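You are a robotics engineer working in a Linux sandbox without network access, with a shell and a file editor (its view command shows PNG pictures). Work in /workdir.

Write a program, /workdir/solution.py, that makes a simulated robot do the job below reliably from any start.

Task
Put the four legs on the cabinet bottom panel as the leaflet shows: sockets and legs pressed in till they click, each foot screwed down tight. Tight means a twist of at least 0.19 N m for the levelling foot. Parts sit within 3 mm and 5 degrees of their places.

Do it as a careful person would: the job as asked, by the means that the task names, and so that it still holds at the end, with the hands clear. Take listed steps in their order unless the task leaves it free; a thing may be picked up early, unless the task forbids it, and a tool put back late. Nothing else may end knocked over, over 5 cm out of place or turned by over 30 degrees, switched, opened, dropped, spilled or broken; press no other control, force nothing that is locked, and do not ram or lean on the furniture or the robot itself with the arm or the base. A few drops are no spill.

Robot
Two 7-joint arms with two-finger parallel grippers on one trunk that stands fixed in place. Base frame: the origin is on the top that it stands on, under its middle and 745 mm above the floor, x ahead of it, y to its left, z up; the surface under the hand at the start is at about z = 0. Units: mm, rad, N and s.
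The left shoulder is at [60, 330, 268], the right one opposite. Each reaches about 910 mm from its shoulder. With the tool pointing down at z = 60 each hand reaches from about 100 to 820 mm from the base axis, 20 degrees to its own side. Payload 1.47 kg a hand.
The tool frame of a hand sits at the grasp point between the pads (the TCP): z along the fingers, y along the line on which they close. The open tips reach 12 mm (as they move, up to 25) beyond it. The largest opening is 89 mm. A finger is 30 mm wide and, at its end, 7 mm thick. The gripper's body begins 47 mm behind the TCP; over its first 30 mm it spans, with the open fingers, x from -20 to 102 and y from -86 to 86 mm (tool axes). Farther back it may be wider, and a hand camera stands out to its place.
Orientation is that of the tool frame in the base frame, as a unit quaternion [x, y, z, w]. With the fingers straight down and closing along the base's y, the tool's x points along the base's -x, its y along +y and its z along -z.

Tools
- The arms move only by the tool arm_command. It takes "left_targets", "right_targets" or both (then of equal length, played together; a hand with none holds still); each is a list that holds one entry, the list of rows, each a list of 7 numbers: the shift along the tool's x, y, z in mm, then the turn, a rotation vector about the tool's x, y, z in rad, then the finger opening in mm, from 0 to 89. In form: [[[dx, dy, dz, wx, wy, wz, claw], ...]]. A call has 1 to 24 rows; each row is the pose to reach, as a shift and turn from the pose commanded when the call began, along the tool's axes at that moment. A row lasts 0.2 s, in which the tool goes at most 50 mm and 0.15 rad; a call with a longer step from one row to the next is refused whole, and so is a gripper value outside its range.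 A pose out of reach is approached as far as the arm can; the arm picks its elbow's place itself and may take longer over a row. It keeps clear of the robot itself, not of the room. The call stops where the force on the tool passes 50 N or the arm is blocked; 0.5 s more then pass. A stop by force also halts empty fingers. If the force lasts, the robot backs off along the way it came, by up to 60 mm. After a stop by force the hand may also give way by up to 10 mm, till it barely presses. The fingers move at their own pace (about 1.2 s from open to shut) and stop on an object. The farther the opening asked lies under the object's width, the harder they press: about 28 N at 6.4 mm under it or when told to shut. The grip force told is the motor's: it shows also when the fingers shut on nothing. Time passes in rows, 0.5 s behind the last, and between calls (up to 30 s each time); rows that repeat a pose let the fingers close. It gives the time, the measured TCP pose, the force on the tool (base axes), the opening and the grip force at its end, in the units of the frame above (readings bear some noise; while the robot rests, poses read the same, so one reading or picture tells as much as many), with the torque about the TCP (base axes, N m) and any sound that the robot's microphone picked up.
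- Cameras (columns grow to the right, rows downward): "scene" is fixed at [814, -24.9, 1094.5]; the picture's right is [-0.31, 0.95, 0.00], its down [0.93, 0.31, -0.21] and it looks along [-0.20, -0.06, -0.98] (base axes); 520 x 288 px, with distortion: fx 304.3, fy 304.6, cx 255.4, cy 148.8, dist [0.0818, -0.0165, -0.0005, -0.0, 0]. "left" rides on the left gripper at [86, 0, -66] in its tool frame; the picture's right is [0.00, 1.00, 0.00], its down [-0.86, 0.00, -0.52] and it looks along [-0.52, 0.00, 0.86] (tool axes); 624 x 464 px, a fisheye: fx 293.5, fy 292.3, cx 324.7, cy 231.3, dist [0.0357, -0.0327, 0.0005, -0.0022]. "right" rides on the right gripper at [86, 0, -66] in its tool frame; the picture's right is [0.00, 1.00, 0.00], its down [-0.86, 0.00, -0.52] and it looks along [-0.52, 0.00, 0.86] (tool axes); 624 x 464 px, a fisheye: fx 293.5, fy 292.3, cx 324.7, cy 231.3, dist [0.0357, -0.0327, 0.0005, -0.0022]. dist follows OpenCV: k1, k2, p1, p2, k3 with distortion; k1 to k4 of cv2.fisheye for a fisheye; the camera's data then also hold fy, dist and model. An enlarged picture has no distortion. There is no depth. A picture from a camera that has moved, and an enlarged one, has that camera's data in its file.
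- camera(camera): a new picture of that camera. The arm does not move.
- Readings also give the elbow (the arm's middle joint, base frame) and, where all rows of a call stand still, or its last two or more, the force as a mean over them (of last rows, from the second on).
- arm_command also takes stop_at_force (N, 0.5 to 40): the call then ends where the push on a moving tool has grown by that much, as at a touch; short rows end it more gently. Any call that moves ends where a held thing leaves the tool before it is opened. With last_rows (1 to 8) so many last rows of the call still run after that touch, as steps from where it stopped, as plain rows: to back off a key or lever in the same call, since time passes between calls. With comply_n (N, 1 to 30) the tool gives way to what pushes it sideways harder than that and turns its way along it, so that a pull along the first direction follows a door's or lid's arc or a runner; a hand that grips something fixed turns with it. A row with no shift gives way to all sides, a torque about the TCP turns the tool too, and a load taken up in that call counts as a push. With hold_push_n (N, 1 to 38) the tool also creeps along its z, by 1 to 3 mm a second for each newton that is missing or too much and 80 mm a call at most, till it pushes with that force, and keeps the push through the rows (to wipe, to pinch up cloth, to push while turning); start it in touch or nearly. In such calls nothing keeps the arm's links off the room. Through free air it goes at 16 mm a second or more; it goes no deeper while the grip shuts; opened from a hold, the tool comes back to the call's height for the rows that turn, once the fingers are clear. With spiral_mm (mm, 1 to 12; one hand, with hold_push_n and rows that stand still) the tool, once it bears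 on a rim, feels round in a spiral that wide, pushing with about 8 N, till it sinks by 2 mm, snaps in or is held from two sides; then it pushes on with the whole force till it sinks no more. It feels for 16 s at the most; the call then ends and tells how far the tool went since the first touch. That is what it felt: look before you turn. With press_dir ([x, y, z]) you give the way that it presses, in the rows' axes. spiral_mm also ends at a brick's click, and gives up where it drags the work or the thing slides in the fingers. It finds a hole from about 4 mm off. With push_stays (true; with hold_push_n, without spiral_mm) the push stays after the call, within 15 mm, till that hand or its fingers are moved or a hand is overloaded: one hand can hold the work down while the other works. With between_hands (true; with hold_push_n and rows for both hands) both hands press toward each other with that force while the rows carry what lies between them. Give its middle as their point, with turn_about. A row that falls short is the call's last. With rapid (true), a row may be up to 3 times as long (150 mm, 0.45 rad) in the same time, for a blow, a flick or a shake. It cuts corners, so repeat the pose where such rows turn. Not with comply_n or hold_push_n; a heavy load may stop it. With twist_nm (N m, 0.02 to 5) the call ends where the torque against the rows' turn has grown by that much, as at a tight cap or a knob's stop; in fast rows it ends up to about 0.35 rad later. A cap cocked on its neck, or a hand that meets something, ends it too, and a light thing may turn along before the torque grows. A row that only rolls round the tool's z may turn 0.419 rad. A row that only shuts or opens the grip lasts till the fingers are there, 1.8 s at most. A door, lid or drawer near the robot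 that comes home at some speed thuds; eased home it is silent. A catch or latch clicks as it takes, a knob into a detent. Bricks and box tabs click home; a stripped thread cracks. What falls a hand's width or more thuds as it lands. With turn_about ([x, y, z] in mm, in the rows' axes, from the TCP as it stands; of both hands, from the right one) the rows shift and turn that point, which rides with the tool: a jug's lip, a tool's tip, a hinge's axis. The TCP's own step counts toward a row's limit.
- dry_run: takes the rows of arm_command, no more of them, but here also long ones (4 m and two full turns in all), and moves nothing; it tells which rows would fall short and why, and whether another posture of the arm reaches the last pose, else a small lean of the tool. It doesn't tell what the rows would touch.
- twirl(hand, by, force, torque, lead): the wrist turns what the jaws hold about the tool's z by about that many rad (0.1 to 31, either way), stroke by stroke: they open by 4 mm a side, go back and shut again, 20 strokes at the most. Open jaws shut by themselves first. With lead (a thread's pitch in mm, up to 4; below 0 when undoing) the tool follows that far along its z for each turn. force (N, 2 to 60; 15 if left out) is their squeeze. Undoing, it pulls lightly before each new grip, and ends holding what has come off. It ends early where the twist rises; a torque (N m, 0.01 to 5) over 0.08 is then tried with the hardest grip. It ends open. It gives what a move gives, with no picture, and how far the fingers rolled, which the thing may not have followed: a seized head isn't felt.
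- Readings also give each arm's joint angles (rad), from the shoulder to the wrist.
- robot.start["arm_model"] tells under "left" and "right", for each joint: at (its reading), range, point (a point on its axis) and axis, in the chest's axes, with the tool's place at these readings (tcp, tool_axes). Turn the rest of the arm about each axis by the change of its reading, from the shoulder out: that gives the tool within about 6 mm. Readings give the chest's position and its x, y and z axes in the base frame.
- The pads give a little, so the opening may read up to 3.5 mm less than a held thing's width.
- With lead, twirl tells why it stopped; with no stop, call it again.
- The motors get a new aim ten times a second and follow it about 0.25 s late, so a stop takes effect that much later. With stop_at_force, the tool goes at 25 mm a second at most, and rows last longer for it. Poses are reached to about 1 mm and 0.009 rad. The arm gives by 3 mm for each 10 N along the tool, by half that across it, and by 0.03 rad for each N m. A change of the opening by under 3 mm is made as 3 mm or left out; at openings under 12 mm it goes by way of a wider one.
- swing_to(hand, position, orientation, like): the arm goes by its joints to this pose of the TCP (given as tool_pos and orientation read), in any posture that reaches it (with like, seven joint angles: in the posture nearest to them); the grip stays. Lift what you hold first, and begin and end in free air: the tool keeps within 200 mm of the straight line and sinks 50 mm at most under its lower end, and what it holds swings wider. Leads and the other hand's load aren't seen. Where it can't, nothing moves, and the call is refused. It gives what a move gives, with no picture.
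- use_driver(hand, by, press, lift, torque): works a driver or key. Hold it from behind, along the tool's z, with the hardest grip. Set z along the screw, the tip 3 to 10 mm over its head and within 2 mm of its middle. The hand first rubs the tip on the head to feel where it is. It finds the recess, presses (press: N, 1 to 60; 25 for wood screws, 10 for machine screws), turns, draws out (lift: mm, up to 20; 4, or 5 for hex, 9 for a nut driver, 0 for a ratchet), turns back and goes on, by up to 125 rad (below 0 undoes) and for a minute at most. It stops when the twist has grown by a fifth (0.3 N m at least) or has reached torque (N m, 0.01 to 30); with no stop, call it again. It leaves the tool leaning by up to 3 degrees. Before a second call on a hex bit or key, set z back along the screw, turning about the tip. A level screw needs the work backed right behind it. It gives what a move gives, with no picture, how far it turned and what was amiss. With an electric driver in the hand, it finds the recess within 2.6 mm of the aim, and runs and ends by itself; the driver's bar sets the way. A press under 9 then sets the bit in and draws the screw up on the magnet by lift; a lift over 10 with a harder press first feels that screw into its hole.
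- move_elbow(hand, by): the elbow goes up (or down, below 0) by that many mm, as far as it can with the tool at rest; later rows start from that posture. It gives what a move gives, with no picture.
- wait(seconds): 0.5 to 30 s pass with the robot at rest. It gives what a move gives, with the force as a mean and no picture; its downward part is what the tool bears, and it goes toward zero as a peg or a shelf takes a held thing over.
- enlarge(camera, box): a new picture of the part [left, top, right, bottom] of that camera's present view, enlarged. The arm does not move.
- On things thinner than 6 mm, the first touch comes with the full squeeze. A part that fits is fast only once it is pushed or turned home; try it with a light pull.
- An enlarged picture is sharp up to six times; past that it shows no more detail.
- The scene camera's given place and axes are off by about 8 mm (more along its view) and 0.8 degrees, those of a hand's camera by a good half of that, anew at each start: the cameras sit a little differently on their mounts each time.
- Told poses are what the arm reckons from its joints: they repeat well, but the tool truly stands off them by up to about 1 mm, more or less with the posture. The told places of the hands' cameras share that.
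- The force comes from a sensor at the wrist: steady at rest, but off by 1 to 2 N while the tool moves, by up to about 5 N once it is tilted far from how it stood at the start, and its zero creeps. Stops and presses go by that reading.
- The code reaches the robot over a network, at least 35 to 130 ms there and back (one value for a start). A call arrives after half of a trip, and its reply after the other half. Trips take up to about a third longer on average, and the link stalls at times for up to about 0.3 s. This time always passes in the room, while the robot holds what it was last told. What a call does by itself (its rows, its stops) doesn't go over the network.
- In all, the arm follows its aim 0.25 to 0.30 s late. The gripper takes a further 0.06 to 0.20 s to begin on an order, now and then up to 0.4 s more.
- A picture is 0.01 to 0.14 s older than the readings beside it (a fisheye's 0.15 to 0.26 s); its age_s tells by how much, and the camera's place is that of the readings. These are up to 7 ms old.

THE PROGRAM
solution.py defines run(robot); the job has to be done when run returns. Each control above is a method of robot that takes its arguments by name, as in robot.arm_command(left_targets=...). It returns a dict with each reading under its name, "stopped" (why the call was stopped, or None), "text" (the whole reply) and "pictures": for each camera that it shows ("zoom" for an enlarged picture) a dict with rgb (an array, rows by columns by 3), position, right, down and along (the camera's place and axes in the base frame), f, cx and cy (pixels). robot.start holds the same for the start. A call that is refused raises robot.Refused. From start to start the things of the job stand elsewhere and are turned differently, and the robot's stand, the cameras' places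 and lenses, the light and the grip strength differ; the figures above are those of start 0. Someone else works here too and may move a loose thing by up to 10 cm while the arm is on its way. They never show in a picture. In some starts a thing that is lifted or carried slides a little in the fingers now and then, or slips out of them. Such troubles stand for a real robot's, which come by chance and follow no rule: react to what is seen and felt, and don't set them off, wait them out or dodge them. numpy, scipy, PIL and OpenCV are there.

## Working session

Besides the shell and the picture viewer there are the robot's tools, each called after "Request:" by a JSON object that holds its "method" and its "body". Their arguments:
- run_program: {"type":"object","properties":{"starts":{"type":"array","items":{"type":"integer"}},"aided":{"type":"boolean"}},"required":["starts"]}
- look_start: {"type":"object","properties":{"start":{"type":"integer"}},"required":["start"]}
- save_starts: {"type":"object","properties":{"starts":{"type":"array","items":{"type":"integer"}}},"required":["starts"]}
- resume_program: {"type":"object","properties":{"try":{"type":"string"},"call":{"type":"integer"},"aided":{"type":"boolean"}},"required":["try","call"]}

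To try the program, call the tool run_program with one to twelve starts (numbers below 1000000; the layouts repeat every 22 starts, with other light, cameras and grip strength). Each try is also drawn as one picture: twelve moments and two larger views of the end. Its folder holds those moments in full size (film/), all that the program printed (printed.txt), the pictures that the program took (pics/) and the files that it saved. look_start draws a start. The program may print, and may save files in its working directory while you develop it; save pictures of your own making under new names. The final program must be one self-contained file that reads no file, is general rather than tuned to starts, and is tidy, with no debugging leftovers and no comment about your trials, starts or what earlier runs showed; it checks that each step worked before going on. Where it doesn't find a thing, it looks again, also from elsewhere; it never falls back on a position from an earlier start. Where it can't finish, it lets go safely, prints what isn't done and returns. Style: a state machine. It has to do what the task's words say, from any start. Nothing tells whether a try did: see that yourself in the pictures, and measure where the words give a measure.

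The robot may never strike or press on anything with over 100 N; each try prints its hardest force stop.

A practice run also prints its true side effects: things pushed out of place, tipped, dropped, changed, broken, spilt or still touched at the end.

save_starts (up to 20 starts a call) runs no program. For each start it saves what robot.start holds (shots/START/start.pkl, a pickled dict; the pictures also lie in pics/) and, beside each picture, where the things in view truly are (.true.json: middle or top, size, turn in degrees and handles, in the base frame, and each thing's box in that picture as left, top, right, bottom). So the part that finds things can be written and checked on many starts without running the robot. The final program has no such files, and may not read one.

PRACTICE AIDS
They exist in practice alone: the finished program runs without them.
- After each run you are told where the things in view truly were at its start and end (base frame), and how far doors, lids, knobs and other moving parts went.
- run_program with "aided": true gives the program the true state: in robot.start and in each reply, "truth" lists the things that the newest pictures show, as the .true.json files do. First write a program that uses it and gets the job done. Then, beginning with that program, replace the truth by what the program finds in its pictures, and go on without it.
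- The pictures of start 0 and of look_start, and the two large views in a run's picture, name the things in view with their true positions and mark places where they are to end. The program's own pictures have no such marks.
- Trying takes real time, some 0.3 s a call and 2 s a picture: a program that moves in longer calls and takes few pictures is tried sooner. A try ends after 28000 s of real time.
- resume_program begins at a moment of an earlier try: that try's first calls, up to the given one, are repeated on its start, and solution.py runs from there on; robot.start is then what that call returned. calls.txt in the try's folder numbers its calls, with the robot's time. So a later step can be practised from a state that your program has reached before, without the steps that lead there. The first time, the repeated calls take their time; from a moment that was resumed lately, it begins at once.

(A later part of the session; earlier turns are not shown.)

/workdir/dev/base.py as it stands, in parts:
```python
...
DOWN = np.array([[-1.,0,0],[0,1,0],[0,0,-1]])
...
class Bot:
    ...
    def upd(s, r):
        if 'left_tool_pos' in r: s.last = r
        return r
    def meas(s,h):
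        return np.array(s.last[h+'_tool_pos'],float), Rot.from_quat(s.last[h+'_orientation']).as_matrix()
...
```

```bash
cd /workdir; cut -c1-220 runs/023_start2/printed.txt | head -110
```

```text
open   88.7 [566.2, 94.3, 159.6] [ 200  205   57 1019  -27  577  273] [200.9, 273.4, 524.0] [-0.5, -0.1, 0.0] []
down   89.7 [566.4, 94.4, 153.6] [ 201  209   57 1023  -27  569  273] [202.1, 272.1, 523.1] [-0.2, 0.1, 0.1] []
rest   91.2 [566.4, 94.4, 153.7] [ 201  209   57 1023  -27  568  273] [202.0, 272.9, 523.0] [-0.1, 0.0, 0.0] []
rest   92.7 [566.4, 94.4, 153.7] [ 201  209   57 1023  -27  568  273] [202.0, 272.9, 523.0] [-0.1, 0.2, 0.2] []
rest   94.2 [566.4, 94.4, 153.7] [ 201  209   57 1023  -27  568  273] [202.0, 272.9, 523.0] [-0.2, 0.0, 0.1] []
elbow  96.6 [567.2, 94.9, 154.5] [-318  834 1037  965 -819 1025  671] [333.1, 439.2, 313.9] [-0.2, 0.2, 0.2] ['left hand out of reach, approached as far as the arm can: row 1']
elbow  97.8 [566.5, 94.8, 153.4] [-292  912 1103  964 -891 1102  675] [339.9, 430.1, 280.0] [-0.2, 0.2, 0.0] []
elbow  98.7 [566.5, 94.7, 153.5] [-292  911 1102  964 -890 1102  675] [339.9, 430.0, 280.9] [0.0, 0.0, 0.1] []
elbow  99.7 [566.5, 94.7, 153.5] [-292  911 1102  964 -890 1102  675] [339.9, 430.0, 280.9] [-0.1, 0.3, 0.2] []
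rest   101.2 [566.5, 94.7, 153.5] [-292  911 1102  964 -890 1102  675] [339.9, 430.0, 280.9] [-0.1, 0.1, 0.3] []
rest   102.7 [566.5, 94.7, 153.5] [-292  911 1102  964 -890 1102  675] [339.9, 430.0, 280.9] [-0.2, 0.1, 0.1] []
rest   104.2 [566.5, 94.7, 153.5] [-292  911 1102  964 -890 1102  675] [339.9, 430.0, 280.9] [-0.2, 0.1, 0.2] []
rest   105.7 [566.5, 94.7, 153.5] [-292  911 1102  964 -890 1102  675] [339.9, 430.0, 280.9] [0.0, 0.2, 0.4] []
rest20 110.3 [566.5, 94.7, 153.5] [-292  911 1102  964 -890 1102  675] [339.9, 430.0, 280.9] [-0.1, 0.0, 0.1] []
rest20 115.0 [566.5, 94.7, 153.5] [-292  911 1102  964 -890 1102  675] [339.9, 430.0, 280.9] [-0.1, 0.1, 0.2] []
back   116.3 [566.7, 94.7, 153.9] [-293  902 1095  961 -883 1096 1362] [340.0, 430.1, 285.0] [0.4, 0.5, -0.1] []
one    117.2 [566.4, 94.7, 154.0] [-291  911 1103  963 -891 1104 1130] [340.1, 429.1, 281.0] [0.0, 0.0, -0.4] []
one    118.1 [566.5, 94.7, 153.9] [-291  912 1103  963 -891 1104  902] [340.1, 430.1, 280.1] [-0.1, 0.2, -0.4] []
one    119.0 [566.7, 94.7, 153.9] [-291  911 1103  962 -891 1103  672] [340.1, 430.1, 280.1] [0.1, 0.0, -0.3] []
one    119.8 [566.8, 94.9, 153.8] [-291  912 1103  962 -891 1104  441] [340.1, 430.1, 280.1] [-0.1, -0.2, -0.4] []
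one    120.9 [566.7, 94.8, 153.6] [-291  915 1105  964 -894 1105  215] [339.8, 430.1, 279.0] [-0.3, -0.3, 0.0] []
one    121.8 [566.8, 95.0, 153.5] [-291  915 1106  964 -894 1105  -18] [339.8, 430.1, 279.0] [-0.3, -0.1, 0.1] []
back   123.6 [566.1, 94.8, 153.4] [-291  910 1101  962 -889 1103 1363] [340.0, 430.0, 281.0] [-0.3, -0.2, -0.4] []
claw   124.9 [566.4, 94.5, 153.9] [-291  909 1102  961 -889 1102 1362] [339.8, 429.0, 281.0] [-0.6, 0.2, -0.1] []
claw   126.5 [566.4, 94.5, 153.9] [-291  909 1102  961 -889 1102 1362] [339.8, 429.0, 281.0] [-0.5, -0.1, -0.3] []
turn   128.4 [566.4, 94.6, 153.3] [-290  915 1106  962 -893 1106  -17] [340.9, 429.0, 278.9] [-0.4, 0.2, -0.1] []
back   130.5 [566.5, 94.7, 153.3] [-292  906 1098  961 -886 1098 1362] [340.1, 429.9, 283.0] [0.0, 0.0, 0.3] []
claw   131.5 [566.5, 94.7, 153.2] [-292  906 1098  961 -885 1098 1362] [340.1, 429.9, 283.0] [-0.1, 0.0, 0.2] []
claw   133.0 [566.5, 94.7, 153.2] [-292  906 1098  961 -886 1098 1362] [340.1, 429.9, 283.0] [-0.1, 0.0, 0.3] []
turn   134.8 [566.5, 94.6, 153.6] [-289  915 1106  961 -894 1107  -17] [340.9, 428.9, 279.0] [-0.7, -0.4, -0.1] []
back   136.7 [566.5, 94.8, 153.4] [-292  908 1100  961 -887 1100 1364] [340.0, 430.0, 281.8] [-0.7, 0.2, 0.2] []
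claw   138.0 [566.4, 94.8, 153.4] [-292  908 1100  961 -887 1100 1362] [340.0, 430.0, 281.8] [-0.5, 0.1, -0.1] []
claw   139.3 [566.4, 94.8, 153.4] [-292  908 1100  961 -887 1100 1362] [340.0, 430.0, 281.8] [-0.5, 0.0, 0.2] []
turn   141.3 [566.3, 94.4, 153.6] [-289  914 1105  960 -892 1107  -17] [340.9, 428.8, 279.0] [0.2, -0.2, -0.4] []
back   143.2 [566.2, 94.5, 153.6] [-291  910 1102  962 -889 1103 1361] [340.2, 428.9, 281.0] [-0.3, -0.5, 0.0] []
claw   144.5 [566.2, 94.5, 153.4] [-291  910 1102  962 -889 1102 1361] [339.9, 429.9, 281.2] [-0.1, -0.3, 0.0] []
claw   145.8 [566.2, 94.5, 153.4] [-291  911 1102  962 -889 1102 1361] [339.9, 429.9, 281.2] [-0.1, -0.4, 0.1] []
turn   147.8 [566.1, 94.0, 153.9] [-288  914 1105  961 -893 1107  -15] [341.1, 428.0, 278.8] [0.1, -0.5, -0.1] []
fine   149.1 [566.2, 94.1, 153.9] [-289  912 1104  961 -891 1105    3] [341.0, 428.9, 280.1] [-0.1, -0.1, -0.1] []
fine   150.4 [566.0, 94.8, 153.6] [-291  912 1103  962 -890 1104   20] [340.1, 430.1, 280.1] [-0.1, -0.2, -0.4] []
fine   151.7 [566.0, 94.8, 153.6] [-291  911 1102  962 -889 1103   37] [340.0, 430.0, 281.0] [-0.1, -0.3, -0.4] []
fine   152.9 [566.0, 94.8, 153.5] [-292  909 1101  962 -888 1102   54] [340.0, 430.0, 281.0] [-0.3, -0.2, 0.1] []
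fine   154.2 [566.0, 94.8, 153.5] [-292  908 1100  962 -887 1101   71] [340.0, 430.0, 282.0] [-0.3, 0.1, -0.1] []
fine   155.5 [566.0, 94.8, 153.5] [-293  907 1099  962 -886 1100   88] [340.0, 430.0, 282.0] [-0.3, 0.1, -0.1] []
fine   156.8 [565.9, 94.6, 153.3] [-290  914 1105  962 -892 1106  106] [339.9, 428.8, 279.2] [-0.4, -0.5, -0.2] []
fine   158.1 [566.0, 94.7, 153.4] [-291  913 1104  962 -891 1105  123] [340.0, 429.0, 280.0] [-0.7, -0.1, 0.1] []
fine   159.3 [566.0, 94.7, 153.3] [-291  912 1103  962 -890 1104  140] [339.8, 430.0, 280.1] [-0.1, -0.2, 0.1] []
fine   160.6 [566.0, 94.6, 153.3] [-291  911 1102  962 -889 1102  157] [340.0, 429.9, 281.1] [0.1, 0.2, 0.3] []
fine1  161.5 [566.0, 94.6, 153.3] [-292  910 1101  962 -888 1102  142] [340.0, 429.9, 281.1] [0.0, 0.0, 0.0] []
fine1  162.4 [566.0, 94.6, 153.2] [-292  909 1100  962 -887 1101  125] [340.0, 429.9, 281.9] [0.0, 0.2, 0.0] []
fine1  163.2 [566.0, 94.6, 153.2] [-293  908 1099  962 -886 1099  105] [340.0, 429.9, 281.9] [-0.1, 0.1, -0.2] []
fine1  164.1 [566.1, 94.6, 153.2] [-293  907 1098  962 -885 1099   90] [340.0, 429.9, 281.9] [0.2, 0.3, 0.5] []
fine1  165.0 [565.9, 94.6, 153.1] [-290  914 1105  962 -892 1106   73] [340.0, 429.0, 279.0] [0.0, -0.1, 0.1] []
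fine1  165.9 [566.0, 94.6, 153.2] [-291  913 1104  962 -891 1104   56] [339.9, 430.0, 280.0] [0.0, 0.0, 0.0] []
fine1  166.7 [566.1, 94.6, 153.1] [-291  912 1103  962 -890 1103   38] [339.9, 430.0, 280.0] [-0.4, -0.1, -0.1] []
fine1  167.6 [566.1, 94.6, 153.1] [-292  911 1102  962 -889 1102   19] [340.0, 430.0, 281.0] [-0.4, -0.3, 0.3] []
fine1  168.5 [566.1, 94.6, 153.1] [-292  910 1101  962 -888 1102    4] [340.0, 430.0, 281.0] [-0.2, -0.1, 0.3] []
fine1  169.4 [566.1, 94.7, 153.1] [-292  909 1100  962 -887 1101  -13] [340.0, 430.0, 281.0] [-0.7, 0.2, 0.4] []
```

```bash
cd /workdir; cat dev/base.py > solution.py; cat >> solution.py <<'EOF'
def run(robot):
    b=Bot(robot); h='left'; b.claw[h]=0
    def pr(r,tag):
        print('%-4s'%tag,r['left_tool_pos'],np.round(np.array(r['left_joint angles'])/np.radians(.1)).astype(int))
    def step(d,a,tag):
        R=b.meas(h)[1]; d=R.T@np.array(d,float)
        r=b.upd(robot.arm_command(left_targets=[[[*map(float,d),0,0,float(a),75.]]])); pr(r,tag)
    step([0,0,0],0,'open'); step([0,0,-6],0,'down')
    for i in range(14): step([0,.2,0],0,'y+')
    for i in range(14): step([0,-.2,0],0,'y-')
    for i in range(12): step([0,0,0],.015,'r+')
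    for i in range(10): step([0,0,0],.05,'R+')
    for i in range(10): step([0,.2,0],.05,'y+R')
    for i in range(10): step([0,-.2,0],.05,'y-R')
    for i in range(8): step([0,0,0],-.05,'R-')
EOF
```

```text
(no output)
```

Request:
{"method": "resume_program", "body": {"try": "010_start2", "call": 50, "aided": false}}

```text
start 2: the program ran to its end; ended at 159 s after 80 calls; force stops 0; side effects: none; picture: runs/024_start2/film.png
truly, at the start (base frame, mm): leg socket middle [580.0, -471.0, 31.0], turned 90.0 degrees; cabinet leg middle [390.0, -471.0, 59.0], turned 90.0 degrees; levelling foot middle [485.0, -471.0, 27.0], turned 90.0 degrees; leg socket middle [580.0, -379.0, 31.0], turned 90.0 degrees; cabinet leg middle [390.0, -379.0, 59.0], turned 90.0 degrees; levelling foot middle [485.0, -379.0, 27.0], turned 90.0 degrees; leg socket middle [580.0, 229.0, 31.0], turned 90.0 degrees; cabinet leg middle [390.0, 229.0, 59.0], turned 90.0 degrees; levelling foot middle [485.0, 229.0, 27.0], turned 90.0 degrees; leg socket middle [580.0, 321.0, 31.0], turned 90.0 degrees; cabinet leg middle [390.0, 321.0, 59.0], turned 90.0 degrees; levelling foot middle [485.0, 321.0, 27.0], turned 90.0 degrees; cabinet bottom panel middle [485.0, -75.0, 9.0], turned 90.0 degrees; leg holder middle [485.0, 275.0, 11.0], turned 90.0 degrees; cabinet base leaflet middle [201.0, -48.0, 133.0], turned 85.0 degrees; leg holder middle [485.0, -425.0, 11.0], turned 90.0 degrees
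truly, at the end (base frame, mm): leg socket middle [580.0, -471.0, 31.0], turned 90.0 degrees; cabinet leg middle [390.0, -471.0, 59.0], turned 90.0 degrees; levelling foot middle [485.0, -471.0, 27.0], turned 90.0 degrees; leg socket middle [580.0, -379.0, 31.0], turned 90.0 degrees; cabinet leg middle [390.0, -379.0, 59.0], turned 90.0 degrees; levelling foot middle [485.0, -379.0, 27.0], turned 90.0 degrees; leg socket middle [566.0, 94.0, 27.0], turned 90.0 degrees; cabinet leg middle [566.0, 94.0, 79.0], turned 90.0 degrees; levelling foot middle [566.0, 94.0, 138.0], turned 90.0 degrees; leg socket middle [580.0, 321.0, 31.0], turned 90.0 degrees; cabinet leg middle [390.0, 321.0, 59.0], turned 90.0 degrees; levelling foot middle [485.0, 321.0, 27.0], turned 90.0 degrees; cabinet bottom panel middle [486.0, -75.0, 9.0], turned 90.0 degrees; leg holder middle [485.0, 275.0, 11.0], turned 90.0 degrees; cabinet base leaflet middle [201.0, -48.0, 133.0], turned 85.0 degrees; leg holder middle [485.0, -425.0, 11.0], turned 90.0 degrees
53.4] [ 189  210   70 1024  -33  568  181]
r+   [566.2, 94.3, 153.4] [ 188  210   72 1024  -34  568  174]
R+   [566.0, 94.4, 153.9] [ 184  210   76 1024  -36  568  146]
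R+   [566.3, 94.5, 153.9] [ 180  210   80 1023  -37  569  118]
R+   [566.3, 94.4, 153.9] [ 177  210   84 1024  -39  568   92]
R+   [566.2, 94.4, 153.8] [ 173  210   88 1024  -41  568   64]
R+   [566.2, 94.4, 153.7] [ 169  211   92 1024  -43  568   36]
R+   [566.2, 94.6, 153.6] [ 165  211   96 1024  -44  568    7]
R+   [566.2, 94.6, 153.6] [ 162  211  100 1024  -46  568  -19]
R+   [566.2, 94.5, 153.6] [ 159  211  104 1025  -48  568  -45]
R+   [566.1, 94.5, 153.5] [ 155  211  108 1025  -50  568  -73]
R+   [566.1, 94.6, 153.4] [ 151  211  113 1025  -52  567 -103]
y+R  [566.1, 94.5, 154.3] [ 148  211  117 1024  -53  569 -127]
y+R  [566.3, 94.4, 153.5] [ 144  212  121 1025  -55  568 -157]
y+R  [566.1, 95.4, 153.2] [ 139  211  125 1026  -56  567 -184]
y+R  [566.1, 95.4, 153.3] [ 136  211  129 1027  -58  567 -212]
y+R  [566.1, 95.4, 153.1] [ 132  212  133 1027  -60  567 -239]
y+R  [566.1, 95.3, 152.9] [ 128  213  137 1026  -62  567 -268]
y+R  [566.3, 95.3, 153.3] [ 125  212  142 1026  -64  567 -294]
y+R  [565.9, 96.6, 153.3] [ 120  212  146 1028  -65  566 -323]
y+R  [566.0, 96.6, 153.3] [ 116  212  150 1028  -67  566 -352]
y+R  [565.9, 96.6, 153.2] [ 112  212  154 1028  -69  566 -380]
y-R  [566.1, 96.4, 154.3] [ 109  212  158 1028  -70  568 -404]
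y-R  [566.0, 96.2, 153.1] [ 105  213  163 1028  -72  567 -435]
y-R  [566.0, 96.3, 153.3] [ 102  213  166 1028  -74  566 -460]
y-R  [566.2, 95.0, 153.2] [  99  215  171 1027  -76  567 -487]
y-R  [566.2, 94.9, 153.1] [  95  215  175 1027  -78  567 -514]
y-R  [566.2, 95.0, 154.2] [  92  215  179 1026  -79  569 -540]
y-R  [566.2, 95.1, 153.4] [  88  216  184 1026  -81  568 -567]
y-R  [566.1, 95.0, 153.2] [  84  217  188 1026  -83  568 -593]
y-R  [565.8, 94.9, 153.5] [  81  217  192 1026  -85  569 -622]
y-R  [565.9, 94.8, 154.0] [  77  217  197 1025  -87  570 -650]
R-   [565.9, 94.9, 153.8] [  80  217  193 1025  -85  570 -625]
R-   [566.0, 95.0, 153.8] [  84  217  188 1025  -83  570 -595]
R-   [565.9, 94.8, 153.8] [  88  216  184 1025  -81  569 -569]
R-   [565.8, 94.7, 153.8] [  91  216  180 1025  -79  569 -543]
R-   [565.9, 94.9, 153.8] [  95  215  176 1025  -77  569 -515]
R-   [566.0, 95.0, 153.8] [  99  215  171 1025  -76  569 -487]
R-   [566.0, 94.9, 153.9] [ 102  215  167 1025  -74  569 -460]
R-   [565.9, 94.9, 153.9] [ 106  214  163 1025  -72  569 -430]
```

```bash
cd /workdir; cut -c1-220 runs/024_start2/printed.txt | head -50
```

```text
open [566.2, 94.3, 159.5] [ 200  205   57 1019  -27  577  273]
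down [566.4, 94.4, 153.6] [ 201  209   57 1023  -27  569  273]
y+   [566.4, 94.4, 153.8] [ 201  209   57 1024  -27  569  273]
y+   [566.4, 94.4, 153.7] [ 201  209   57 1023  -27  568  273]
y+   [566.2, 95.1, 154.0] [ 200  208   57 1025  -27  568  272]
y+   [566.1, 95.0, 153.9] [ 200  208   57 1025  -27  568  272]
y+   [566.1, 95.0, 153.9] [ 200  208   57 1025  -27  568  272]
y+   [566.1, 95.0, 153.9] [ 200  208   57 1025  -27  568  272]
y+   [566.1, 95.0, 153.9] [ 200  208   57 1025  -27  568  272]
y+   [566.0, 96.2, 153.7] [ 199  207   56 1026  -27  567  271]
y+   [565.9, 96.1, 153.7] [ 199  207   56 1026  -27  568  271]
y+   [566.0, 96.1, 153.7] [ 199  207   56 1026  -27  568  271]
y+   [565.9, 96.1, 153.7] [ 199  207   56 1026  -27  568  271]
y+   [567.0, 97.2, 153.7] [ 198  208   56 1025  -27  568  269]
y+   [567.0, 97.1, 153.6] [ 198  208   56 1025  -27  568  270]
y+   [567.0, 97.1, 153.6] [ 198  208   56 1025  -27  568  270]
y-   [567.0, 97.1, 153.6] [ 198  208   56 1025  -27  568  270]
y-   [567.0, 97.1, 153.7] [ 198  208   56 1025  -27  568  270]
y-   [567.0, 97.1, 153.6] [ 198  208   56 1025  -27  568  270]
y-   [567.0, 96.3, 153.6] [ 199  209   56 1024  -27  568  271]
y-   [567.0, 96.4, 153.6] [ 199  209   56 1024  -27  568  271]
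y-   [567.0, 96.4, 153.6] [ 199  209   56 1024  -27  568  271]
y-   [567.0, 96.4, 153.6] [ 199  209   56 1024  -27  568  271]
y-   [567.0, 96.4, 153.6] [ 199  209   56 1024  -27  568  271]
y-   [565.9, 95.1, 153.7] [ 200  208   57 1025  -27  568  272]
y-   [566.0, 95.2, 153.7] [ 200  208   57 1025  -27  568  272]
y-   [566.0, 95.2, 153.7] [ 200  208   57 1025  -27  568  272]
y-   [566.0, 95.2, 153.7] [ 200  208   57 1025  -27  568  272]
y-   [566.0, 95.2, 153.7] [ 200  208   57 1025  -27  568  272]
y-   [566.0, 94.1, 153.8] [ 201  209   57 1024  -27  568  273]
r+   [566.1, 94.3, 153.8] [ 199  209   58 1024  -28  568  263]
r+   [566.1, 94.3, 153.7] [ 198  209   59 1024  -28  568  257]
r+   [566.0, 94.3, 153.6] [ 197  209   61 1024  -29  568  247]
r+   [566.0, 94.3, 153.6] [ 196  209   62 1024  -29  568  241]
r+   [566.0, 94.3, 153.6] [ 195  209   64 1024  -30  568  229]
r+   [566.0, 94.3, 153.5] [ 194  209   64 1024  -31  568  224]
r+   [566.0, 94.3, 153.4] [ 193  209   66 1024  -31  568  214]
r+   [565.9, 94.3, 153.4] [ 192  209   67 1025  -32  568  207]
r+   [566.1, 94.3, 153.3] [ 191  210   68 1024  -32  568  197]
r+   [566.2, 94.3, 153.5] [ 189  210   70 1024  -33  568  188]
r+   [566.2, 94.3, 153.4] [ 189  210   70 1024  -33  568  181]
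r+   [566.2, 94.3, 153.4] [ 188  210   72 1024  -34  568  174]
R+   [566.0, 94.4, 153.9] [ 184  210   76 1024  -36  568  146]
R+   [566.3, 94.5, 153.9] [ 180  210   80 1023  -37  569  118]
R+   [566.3, 94.4, 153.9] [ 177  210   84 1024  -39  568   92]
R+   [566.2, 94.4, 153.8] [ 173  210   88 1024  -41  568   64]
R+   [566.2, 94.4, 153.7] [ 169  211   92 1024  -43  568   36]
R+   [566.2, 94.6, 153.6] [ 165  211   96 1024  -44  568    7]
R+   [566.2, 94.6, 153.6] [ 162  211  100 1024  -46  568  -19]
R+   [566.2, 94.5, 153.6] [ 159  211  104 1025  -48  568  -45]
```

```bash
cd /workdir; cat dev/base.py > solution.py; cat >> solution.py <<'EOF'
def run(robot):
    b=Bot(robot); h='left'
    print(robot.start['left_tool_pos'],robot.start['left_orientation'],robot.start['right_tool_pos'],robot.start['right_orientation'])
    tot=np.zeros(3); R=DOWN.copy()
    def step(d,w=(0,0,0)):
        nonlocal R
        tot[:]+=d
        r=b.upd(robot.arm_command(left_targets=[[[*map(float,R.T@np.array(d,float)),*map(float,w),89.]]]))
        R=R@Rot.from_rotvec(w).as_matrix()
        return r
    for ax in range(3):
        out=[]
        for i in range(36):
            d=np.zeros(3); d[ax]=.125 if i<18 else -.125
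            r=step(d); out.append('%.2f:%s'%(tot[ax],','.join(map(str,r['left_tool_pos']))))
        print(ax,' '.join(out))
    for ax in (2,0,1):
        out=[]; t=0
        for i in range(20):
            w=np.zeros(3); w[ax]=.002 if i<10 else -.002; t+=w[ax]
            r=step([0,0,0],w); out.append('%.0f:%s'%(t*1000,','.join(map(str,(1000*Rot.from_matrix(DOWN.T@b.meas(h)[1]).as_rotvec()).round().astype(int)))))
        print('w',ax,' '.join(out))
EOF
```

```text
(no output)
```

Request:
{"method": "run_program", "body": {"starts": [2], "aided": true}}

```text
start 2: the program ran to its end; ended at 149 s after 168 calls; force stops 0; side effects: none; picture: runs/025_start2/film.png
truly, at the start (base frame, mm): leg socket middle [580.0, -471.0, 31.0], turned 90.0 degrees; cabinet leg middle [390.0, -471.0, 59.0], turned 90.0 degrees; levelling foot middle [485.0, -471.0, 27.0], turned 90.0 degrees; leg socket middle [580.0, -379.0, 31.0], turned 90.0 degrees; cabinet leg middle [390.0, -379.0, 59.0], turned 90.0 degrees; levelling foot middle [485.0, -379.0, 27.0], turned 90.0 degrees; leg socket middle [580.0, 229.0, 31.0], turned 90.0 degrees; cabinet leg middle [390.0, 229.0, 59.0], turned 90.0 degrees; levelling foot middle [485.0, 229.0, 27.0], turned 90.0 degrees; leg socket middle [580.0, 321.0, 31.0], turned 90.0 degrees; cabinet leg middle [390.0, 321.0, 59.0], turned 90.0 degrees; levelling foot middle [485.0, 321.0, 27.0], turned 90.0 degrees; cabinet bottom panel middle [485.0, -75.0, 9.0], turned 90.0 degrees; leg holder middle [485.0, 275.0, 11.0], turned 90.0 degrees; cabinet base leaflet middle [201.0, -48.0, 133.0], turned 85.0 degrees; leg holder middle [485.0, -425.0, 11.0], turned 90.0 degrees
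truly, at the end (base frame, mm): leg socket middle [580.0, -471.0, 31.0], turned 90.0 degrees; cabinet leg middle [390.0, -471.0, 59.0], turned 90.0 degrees; levelling foot middle [485.0, -471.0, 27.0], turned 90.0 degrees; leg socket middle [580.0, -379.0, 31.0], turned 90.0 degrees; cabinet leg middle [390.0, -379.0, 59.0], turned 90.0 degrees; levelling foot middle [485.0, -379.0, 27.0], turned 90.0 degrees; leg socket middle [580.0, 229.0, 31.0], turned 90.0 degrees; cabinet leg middle [390.0, 229.0, 59.0], turned 90.0 degrees; levelling foot middle [485.0, 229.0, 27.0], turned 90.0 degrees; leg socket middle [580.0, 321.0, 31.0], turned 90.0 degrees; cabinet leg middle [390.0, 321.0, 59.0], turned 90.0 degrees; levelling foot middle [485.0, 321.0, 27.0], turned 90.0 degrees; cabinet bottom panel middle [485.0, -75.0, 9.0], turned 90.0 degrees; leg holder middle [485.0, 275.0, 11.0], turned 90.0 degrees; cabinet base leaflet middle [201.0, -48.0, 133.0], turned 85.0 degrees; leg holder middle [485.0, -425.0, 11.0], turned 90.0 degrees
0:439.6,146.4,281.2 1.38:439.6,146.4,281.2 1.25:439.6,146.4,281.2 1.12:439.6,146.4,281.2 1.00:439.6,146.4,281.2 0.88:439.6,146.4,281.2 0.75:439.6,146.4,281.2 0.62:439.6,146.4,281.2 0.50:439.6,146.4,281.2 0.38:438.4,146.4,281.0 0.25:438.5,146.5,281.0 0.12:438.5,146.5,281.0 0.00:438.5,146.5,281.0
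1 0.12:438.5,146.5,281.0 0.25:438.5,146.5,281.0 0.38:438.5,146.5,281.0 0.50:438.5,146.5,281.0 0.62:438.5,146.5,281.0 0.75:438.5,147.6,281.0 0.88:438.4,147.4,281.0 1.00:438.4,147.4,281.0 1.12:438.4,147.4,281.0 1.25:438.4,147.4,281.0 1.38:438.4,147.5,281.0 1.50:438.4,147.4,281.0 1.62:438.4,147.4,281.0 1.75:438.4,147.4,281.0 1.88:438.4,147.4,281.0 2.00:438.3,148.6,281.1 2.12:438.2,148.4,281.1 2.25:438.2,148.4,281.1 2.12:438.2,148.4,281.1 2.00:438.2,148.4,281.1 1.88:438.2,148.4,281.1 1.75:438.2,148.4,281.0 1.62:438.4,147.4,281.0 1.50:438.5,147.5,281.0 1.38:438.5,147.5,281.0 1.25:438.5,147.5,281.0 1.12:438.5,147.5,281.0 1.00:438.5,147.5,281.0 0.88:438.5,147.5,281.0 0.75:438.5,147.5,281.0 0.62:438.5,147.5,281.0 0.50:438.5,147.5,281.0 0.38:438.5,147.5,281.0 0.25:438.4,146.2,280.9 0.12:438.4,146.3,280.9 0.00:438.4,146.3,280.9
2 0.12:438.4,146.3,280.9 0.25:438.4,146.3,280.9 0.38:438.3,146.4,281.8 0.50:438.2,146.4,281.7 0.62:438.2,146.4,281.7 0.75:438.2,146.4,281.7 0.88:438.2,146.4,281.7 1.00:438.2,146.4,281.7 1.12:438.2,146.4,281.7 1.25:438.2,146.4,281.7 1.38:438.2,146.4,281.7 1.50:438.2,146.4,281.7 1.62:438.4,146.2,282.9 1.75:438.4,146.3,282.8 1.88:438.4,146.3,282.8 2.00:438.4,146.3,282.8 2.12:438.4,146.3,282.8 2.25:438.4,146.3,282.8 2.12:438.4,146.3,282.8 2.00:438.4,146.3,282.8 1.88:438.4,146.3,282.8 1.75:438.4,146.3,282.8 1.62:438.4,146.3,282.8 1.50:438.4,146.3,282.8 1.38:438.4,146.3,282.8 1.25:438.4,146.3,282.8 1.12:438.5,146.5,281.5 1.00:438.6,146.4,281.7 0.88:438.6,146.5,281.7 0.75:438.6,146.4,281.7 0.62:438.6,146.5,281.7 0.50:438.6,146.5,281.7 0.38:438.6,146.4,281.7 0.25:438.6,146.5,281.7 0.12:438.6,146.5,281.7 0.00:438.6,146.4,281.7
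w 2 2:0,0,0 4:0,0,0 6:0,0,0 8:0,2,8 10:0,0,8 12:0,0,8 14:0,0,8 16:0,0,20 18:0,0,18 20:0,0,18 18:0,0,18 16:0,0,18 14:0,0,18 12:0,0,8 10:0,0,8 8:0,0,8 6:0,0,8 4:0,0,8 2:0,0,0 0:0,0,0
w 0 2:0,0,0 4:0,0,0 6:8,0,0 8:8,0,0 10:8,0,0 12:8,0,0 14:8,0,0 16:18,-2,0 18:18,0,0 20:18,0,0 18:18,0,0 16:18,0,0 14:18,0,0 12:8,0,0 10:8,0,0 8:8,0,0 6:8,0,0 4:8,0,0 2:0,0,2 0:0,0,0
w 1 2:0,0,0 4:0,0,0 6:2,8,0 8:2,8,0 10:2,8,0 12:2,8,0 14:2,8,0 16:2,18,0 18:2,18,0 20:2,18,0 18:2,18,0 16:2,18,0 14:2,18,0 12:2,8,2 10:2,8,0 8:2,8,0 6:2,8,0 4:2,8,0 2:0,0,2 0:0,0,0
```

```bash
cd /workdir; cat runs/025_start2/printed.txt
```

```text
[438.7, 146.4, 281.3] [0.0, 1.0, 0.0, 0.0] [407.0, -219.7, 255.3] [0.0, 1.0, 0.0, 0.001]
0 0.12:438.6,146.6,281.3 0.25:438.7,146.6,281.3 0.38:438.7,146.6,281.3 0.50:438.7,146.6,281.3 0.62:438.7,146.6,281.3 0.75:438.7,146.6,281.3 0.88:439.7,146.7,281.1 1.00:439.5,146.7,281.2 1.12:439.5,146.7,281.1 1.25:439.5,146.7,281.1 1.38:439.6,146.7,281.1 1.50:439.6,146.7,281.2 1.62:439.5,146.7,281.1 1.75:439.6,146.7,281.1 1.88:439.6,146.7,281.2 2.00:440.5,146.7,281.1 2.12:440.4,146.6,281.1 2.25:440.4,146.6,281.1 2.12:440.4,146.6,281.1 2.00:440.4,146.6,281.1 1.88:440.4,146.6,281.1 1.75:440.4,146.6,281.1 1.62:439.5,146.4,281.2 1.50:439.6,146.4,281.2 1.38:439.6,146.4,281.2 1.25:439.6,146.4,281.2 1.12:439.6,146.4,281.2 1.00:439.6,146.4,281.2 0.88:439.6,146.4,281.2 0.75:439.6,146.4,281.2 0.62:439.6,146.4,281.2 0.50:439.6,146.4,281.2 0.38:438.4,146.4,281.0 0.25:438.5,146.5,281.0 0.12:438.5,146.5,281.0 0.00:438.5,146.5,281.0
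1 0.12:438.5,146.5,281.0 0.25:438.5,146.5,281.0 0.38:438.5,146.5,281.0 0.50:438.5,146.5,281.0 0.62:438.5,146.5,281.0 0.75:438.5,147.6,281.0 0.88:438.4,147.4,281.0 1.00:438.4,147.4,281.0 1.12:438.4,147.4,281.0 1.25:438.4,147.4,281.0 1.38:438.4,147.5,281.0 1.50:438.4,147.4,281.0 1.62:438.4,147.4,281.0 1.75:438.4,147.4,281.0 1.88:438.4,147.4,281.0 2.00:438.3,148.6,281.1 2.12:438.2,148.4,281.1 2.25:438.2,148.4,281.1 2.12:438.2,148.4,281.1 2.00:438.2,148.4,281.1 1.88:438.2,148.4,281.1 1.75:438.2,148.4,281.0 1.62:438.4,147.4,281.0 1.50:438.5,147.5,281.0 1.38:438.5,147.5,281.0 1.25:438.5,147.5,281.0 1.12:438.5,147.5,281.0 1.00:438.5,147.5,281.0 0.88:438.5,147.5,281.0 0.75:438.5,147.5,281.0 0.62:438.5,147.5,281.0 0.50:438.5,147.5,281.0 0.38:438.5,147.5,281.0 0.25:438.4,146.2,280.9 0.12:438.4,146.3,280.9 0.00:438.4,146.3,280.9
2 0.12:438.4,146.3,280.9 0.25:438.4,146.3,280.9 0.38:438.3,146.4,281.8 0.50:438.2,146.4,281.7 0.62:438.2,146.4,281.7 0.75:438.2,146.4,281.7 0.88:438.2,146.4,281.7 1.00:438.2,146.4,281.7 1.12:438.2,146.4,281.7 1.25:438.2,146.4,281.7 1.38:438.2,146.4,281.7 1.50:438.2,146.4,281.7 1.62:438.4,146.2,282.9 1.75:438.4,146.3,282.8 1.88:438.4,146.3,282.8 2.00:438.4,146.3,282.8 2.12:438.4,146.3,282.8 2.25:438.4,146.3,282.8 2.12:438.4,146.3,282.8 2.00:438.4,146.3,282.8 1.88:438.4,146.3,282.8 1.75:438.4,146.3,282.8 1.62:438.4,146.3,282.8 1.50:438.4,146.3,282.8 1.38:438.4,146.3,282.8 1.25:438.4,146.3,282.8 1.12:438.5,146.5,281.5 1.00:438.6,146.4,281.7 0.88:438.6,146.5,281.7 0.75:438.6,146.4,281.7 0.62:438.6,146.5,281.7 0.50:438.6,146.5,281.7 0.38:438.6,146.4,281.7 0.25:438.6,146.5,281.7 0.12:438.6,146.5,281.7 0.00:438.6,146.4,281.7
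w 2 2:0,0,0 4:0,0,0 6:0,0,0 8:0,2,8 10:0,0,8 12:0,0,8 14:0,0,8 16:0,0,20 18:0,0,18 20:0,0,18 18:0,0,18 16:0,0,18 14:0,0,18 12:0,0,8 10:0,0,8 8:0,0,8 6:0,0,8 4:0,0,8 2:0,0,0 0:0,0,0
w 0 2:0,0,0 4:0,0,0 6:8,0,0 8:8,0,0 10:8,0,0 12:8,0,0 14:8,0,0 16:18,-2,0 18:18,0,0 20:18,0,0 18:18,0,0 16:18,0,0 14:18,0,0 12:8,0,0 10:8,0,0 8:8,0,0 6:8,0,0 4:8,0,0 2:0,0,2 0:0,0,0
w 1 2:0,0,0 4:0,0,0 6:2,8,0 8:2,8,0 10:2,8,0 12:2,8,0 14:2,8,0 16:2,18,0 18:2,18,0 20:2,18,0 18:2,18,0 16:2,18,0 14:2,18,0 12:2,8,2 10:2,8,0 8:2,8,0 6:2,8,0 4:2,8,0 2:0,0,2 0:0,0,0
```

```bash
cd /workdir; cat dev/base.py > solution.py; cat >> solution.py <<'EOF'
def run(robot):
    b=Bot(robot); h='left'
    print(robot.start['left_tool_pos'])
    def rows(ds):
        r=b.upd(robot.arm_command(left_targets=[[[*map(float,np.round(DOWN.T@np.array(d,float),3)),0,0,0,89.] for d in ds]]))
        return r
    tot=np.zeros(3)
    for hop in (3,-3,6):
        out=[]
        for i in range(10):
            d=np.array([.2,.2,.2]); tot+=d
            r=rows([d+hop,d+hop,d]); out.append('%.1f:%s'%(tot[0],','.join(map(str,(np.array(r['left_tool_pos'])-robot.start['left_tool_pos']-tot).round(1)))))
        print(hop,' '.join(out))
    out=[]
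    for i in range(10):
        d=np.array([2.3,2.3,2.3]); tot+=d
        r=rows([d]); out.append('%.1f:%s'%(tot[0],','.join(map(str,(np.array(r['left_tool_pos'])-robot.start['left_tool_pos']-tot).round(1)))))
    print('2.3',' '.join(out))
    out=[]
    for i in range(10):
        d=-np.array([1.3,1.3,1.3]); tot+=d
        r=rows([d]); out.append('%.1f:%s'%(tot[0],','.join(map(str,(np.array(r['left_tool_pos'])-robot.start['left_tool_pos']-tot).round(1)))))
    print('1.3',' '.join(out))
    out=[]
    for i in range(10):
        d=np.array([10.3,-10.3,-10.3]); tot+=d
        r=rows([d]); out.append('%.1f:%s'%(tot[0],','.join(map(str,(np.array(r['left_tool_pos'])-robot.start['left_tool_pos']-tot).round(1)))))
    print('10.3',' '.join(out))
EOF
```

```text
(no output)
```

Request:
{"method": "run_program", "body": {"starts": [2], "aided": true}}

```text
start 2: the program ran to its end; ended at 65 s after 60 calls; force stops 0; side effects: none; picture: runs/026_start2/film.png
truly, at the start (base frame, mm): leg socket middle [580.0, -471.0, 31.0], turned 90.0 degrees; cabinet leg middle [390.0, -471.0, 59.0], turned 90.0 degrees; levelling foot middle [485.0, -471.0, 27.0], turned 90.0 degrees; leg socket middle [580.0, -379.0, 31.0], turned 90.0 degrees; cabinet leg middle [390.0, -379.0, 59.0], turned 90.0 degrees; levelling foot middle [485.0, -379.0, 27.0], turned 90.0 degrees; leg socket middle [580.0, 229.0, 31.0], turned 90.0 degrees; cabinet leg middle [390.0, 229.0, 59.0], turned 90.0 degrees; levelling foot middle [485.0, 229.0, 27.0], turned 90.0 degrees; leg socket middle [580.0, 321.0, 31.0], turned 90.0 degrees; cabinet leg middle [390.0, 321.0, 59.0], turned 90.0 degrees; levelling foot middle [485.0, 321.0, 27.0], turned 90.0 degrees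; cabinet bottom panel middle [485.0, -75.0, 9.0], turned 90.0 degrees; leg holder middle [485.0, 275.0, 11.0], turned 90.0 degrees; cabinet base leaflet middle [201.0, -48.0, 133.0], turned 85.0 degrees; leg holder middle [485.0, -425.0, 11.0], turned 90.0 degrees
truly, at the end (base frame, mm): leg socket middle [580.0, -471.0, 31.0], turned 90.0 degrees; cabinet leg middle [390.0, -471.0, 59.0], turned 90.0 degrees; levelling foot middle [485.0, -471.0, 27.0], turned 90.0 degrees; leg socket middle [580.0, -379.0, 31.0], turned 90.0 degrees; cabinet leg middle [390.0, -379.0, 59.0], turned 90.0 degrees; levelling foot middle [485.0, -379.0, 27.0], turned 90.0 degrees; leg socket middle [580.0, 229.0, 31.0], turned 90.0 degrees; cabinet leg middle [390.0, 229.0, 59.0], turned 90.0 degrees; levelling foot middle [485.0, 229.0, 27.0], turned 90.0 degrees; leg socket middle [580.0, 321.0, 31.0], turned 90.0 degrees; cabinet leg middle [390.0, 321.0, 59.0], turned 90.0 degrees; levelling foot middle [485.0, 321.0, 27.0], turned 90.0 degrees; cabinet bottom panel middle [485.0, -75.0, 9.0], turned 90.0 degrees; leg holder middle [485.0, 275.0, 11.0], turned 90.0 degrees; cabinet base leaflet middle [201.0, -48.0, 133.0], turned 85.0 degrees; leg holder middle [485.0, -425.0, 11.0], turned 90.0 degrees
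[438.7, 146.4, 281.3]
3 0.2:-0.4,-0.0,-0.2 0.4:0.3,-0.1,0.3 0.6:0.0,-0.1,-0.2 0.8:-0.3,0.6,-0.4 1.0:0.0,0.6,-0.2 1.2:-0.1,0.7,-0.2 1.4:0.1,0.7,-0.1 1.6:-0.1,0.2,0.5 1.8:0.0,-0.0,0.1 2.0:0.0,-0.1,-0.3
-3 2.2:-0.3,-0.4,0.2 2.4:0.2,0.5,0.2 2.6:-0.3,0.1,-0.3 2.8:-0.2,-0.0,-0.6 3.0:0.2,-0.0,0.4 3.2:-0.3,-0.2,-0.0 3.4:-0.2,0.4,0.3 3.6:-0.6,-0.0,-0.0 3.8:0.0,-0.6,-0.2 4.0:-0.2,0.4,-0.8
6 4.2:-0.3,0.1,0.3 4.4:-0.2,0.2,-0.2 4.6:-0.3,-0.1,-0.2 4.8:0.1,0.4,0.5 5.0:-0.1,0.4,0.4 5.2:0.1,0.2,0.2 5.4:-0.2,0.1,-0.1 5.6:0.0,0.7,0.1 5.8:0.2,0.4,-0.2 6.0:-0.0,0.5,-0.0
2.3 8.3:-0.2,0.5,-0.1 10.6:-0.5,0.4,-0.4 12.9:0.2,0.4,-0.4 15.2:0.3,0.3,-0.2 17.5:0.1,0.2,-0.4 19.8:-0.6,0.2,0.0 22.1:0.2,0.3,0.2 24.4:-0.1,0.1,-0.5 26.7:-0.3,0.1,-0.1 29.0:-0.2,0.2,0.2
1.3 27.7:-0.0,-0.0,-0.0 26.4:0.1,0.1,0.1 25.1:-0.6,0.1,-0.0 23.8:-0.2,0.1,0.1 22.5:-0.3,0.3,-0.8 21.2:-0.0,0.6,-0.2 19.9:-0.1,-0.5,-0.5 18.6:0.1,-0.3,0.1 17.3:0.2,0.1,0.0 16.0:-0.6,0.3,-0.3
10.3 26.3:-0.1,-0.3,-0.0 36.6:0.3,-0.3,0.3 46.9:0.0,-0.3,-0.4 57.2:0.4,0.0,-0.1 67.5:-0.3,-0.1,-0.4 77.8:0.3,0.3,-0.1 88.1:0.1,0.6,-0.5 98.4:0.0,-0.1,0.1 108.7:-0.3,0.5,0.1 119.0:0.0,0.2,-0.3
```

```bash
cd /workdir; cat $(ls -d runs/* | tail -1)/printed.txt
```

```text
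[438.7, 146.4, 281.3]
3 0.2:-0.4,-0.0,-0.2 0.4:0.3,-0.1,0.3 0.6:0.0,-0.1,-0.2 0.8:-0.3,0.6,-0.4 1.0:0.0,0.6,-0.2 1.2:-0.1,0.7,-0.2 1.4:0.1,0.7,-0.1 1.6:-0.1,0.2,0.5 1.8:0.0,-0.0,0.1 2.0:0.0,-0.1,-0.3
-3 2.2:-0.3,-0.4,0.2 2.4:0.2,0.5,0.2 2.6:-0.3,0.1,-0.3 2.8:-0.2,-0.0,-0.6 3.0:0.2,-0.0,0.4 3.2:-0.3,-0.2,-0.0 3.4:-0.2,0.4,0.3 3.6:-0.6,-0.0,-0.0 3.8:0.0,-0.6,-0.2 4.0:-0.2,0.4,-0.8
6 4.2:-0.3,0.1,0.3 4.4:-0.2,0.2,-0.2 4.6:-0.3,-0.1,-0.2 4.8:0.1,0.4,0.5 5.0:-0.1,0.4,0.4 5.2:0.1,0.2,0.2 5.4:-0.2,0.1,-0.1 5.6:0.0,0.7,0.1 5.8:0.2,0.4,-0.2 6.0:-0.0,0.5,-0.0
2.3 8.3:-0.2,0.5,-0.1 10.6:-0.5,0.4,-0.4 12.9:0.2,0.4,-0.4 15.2:0.3,0.3,-0.2 17.5:0.1,0.2,-0.4 19.8:-0.6,0.2,0.0 22.1:0.2,0.3,0.2 24.4:-0.1,0.1,-0.5 26.7:-0.3,0.1,-0.1 29.0:-0.2,0.2,0.2
1.3 27.7:-0.0,-0.0,-0.0 26.4:0.1,0.1,0.1 25.1:-0.6,0.1,-0.0 23.8:-0.2,0.1,0.1 22.5:-0.3,0.3,-0.8 21.2:-0.0,0.6,-0.2 19.9:-0.1,-0.5,-0.5 18.6:0.1,-0.3,0.1 17.3:0.2,0.1,0.0 16.0:-0.6,0.3,-0.3
10.3 26.3:-0.1,-0.3,-0.0 36.6:0.3,-0.3,0.3 46.9:0.0,-0.3,-0.4 57.2:0.4,0.0,-0.1 67.5:-0.3,-0.1,-0.4 77.8:0.3,0.3,-0.1 88.1:0.1,0.6,-0.5 98.4:0.0,-0.1,0.1 108.7:-0.3,0.5,0.1 119.0:0.0,0.2,-0.3
```

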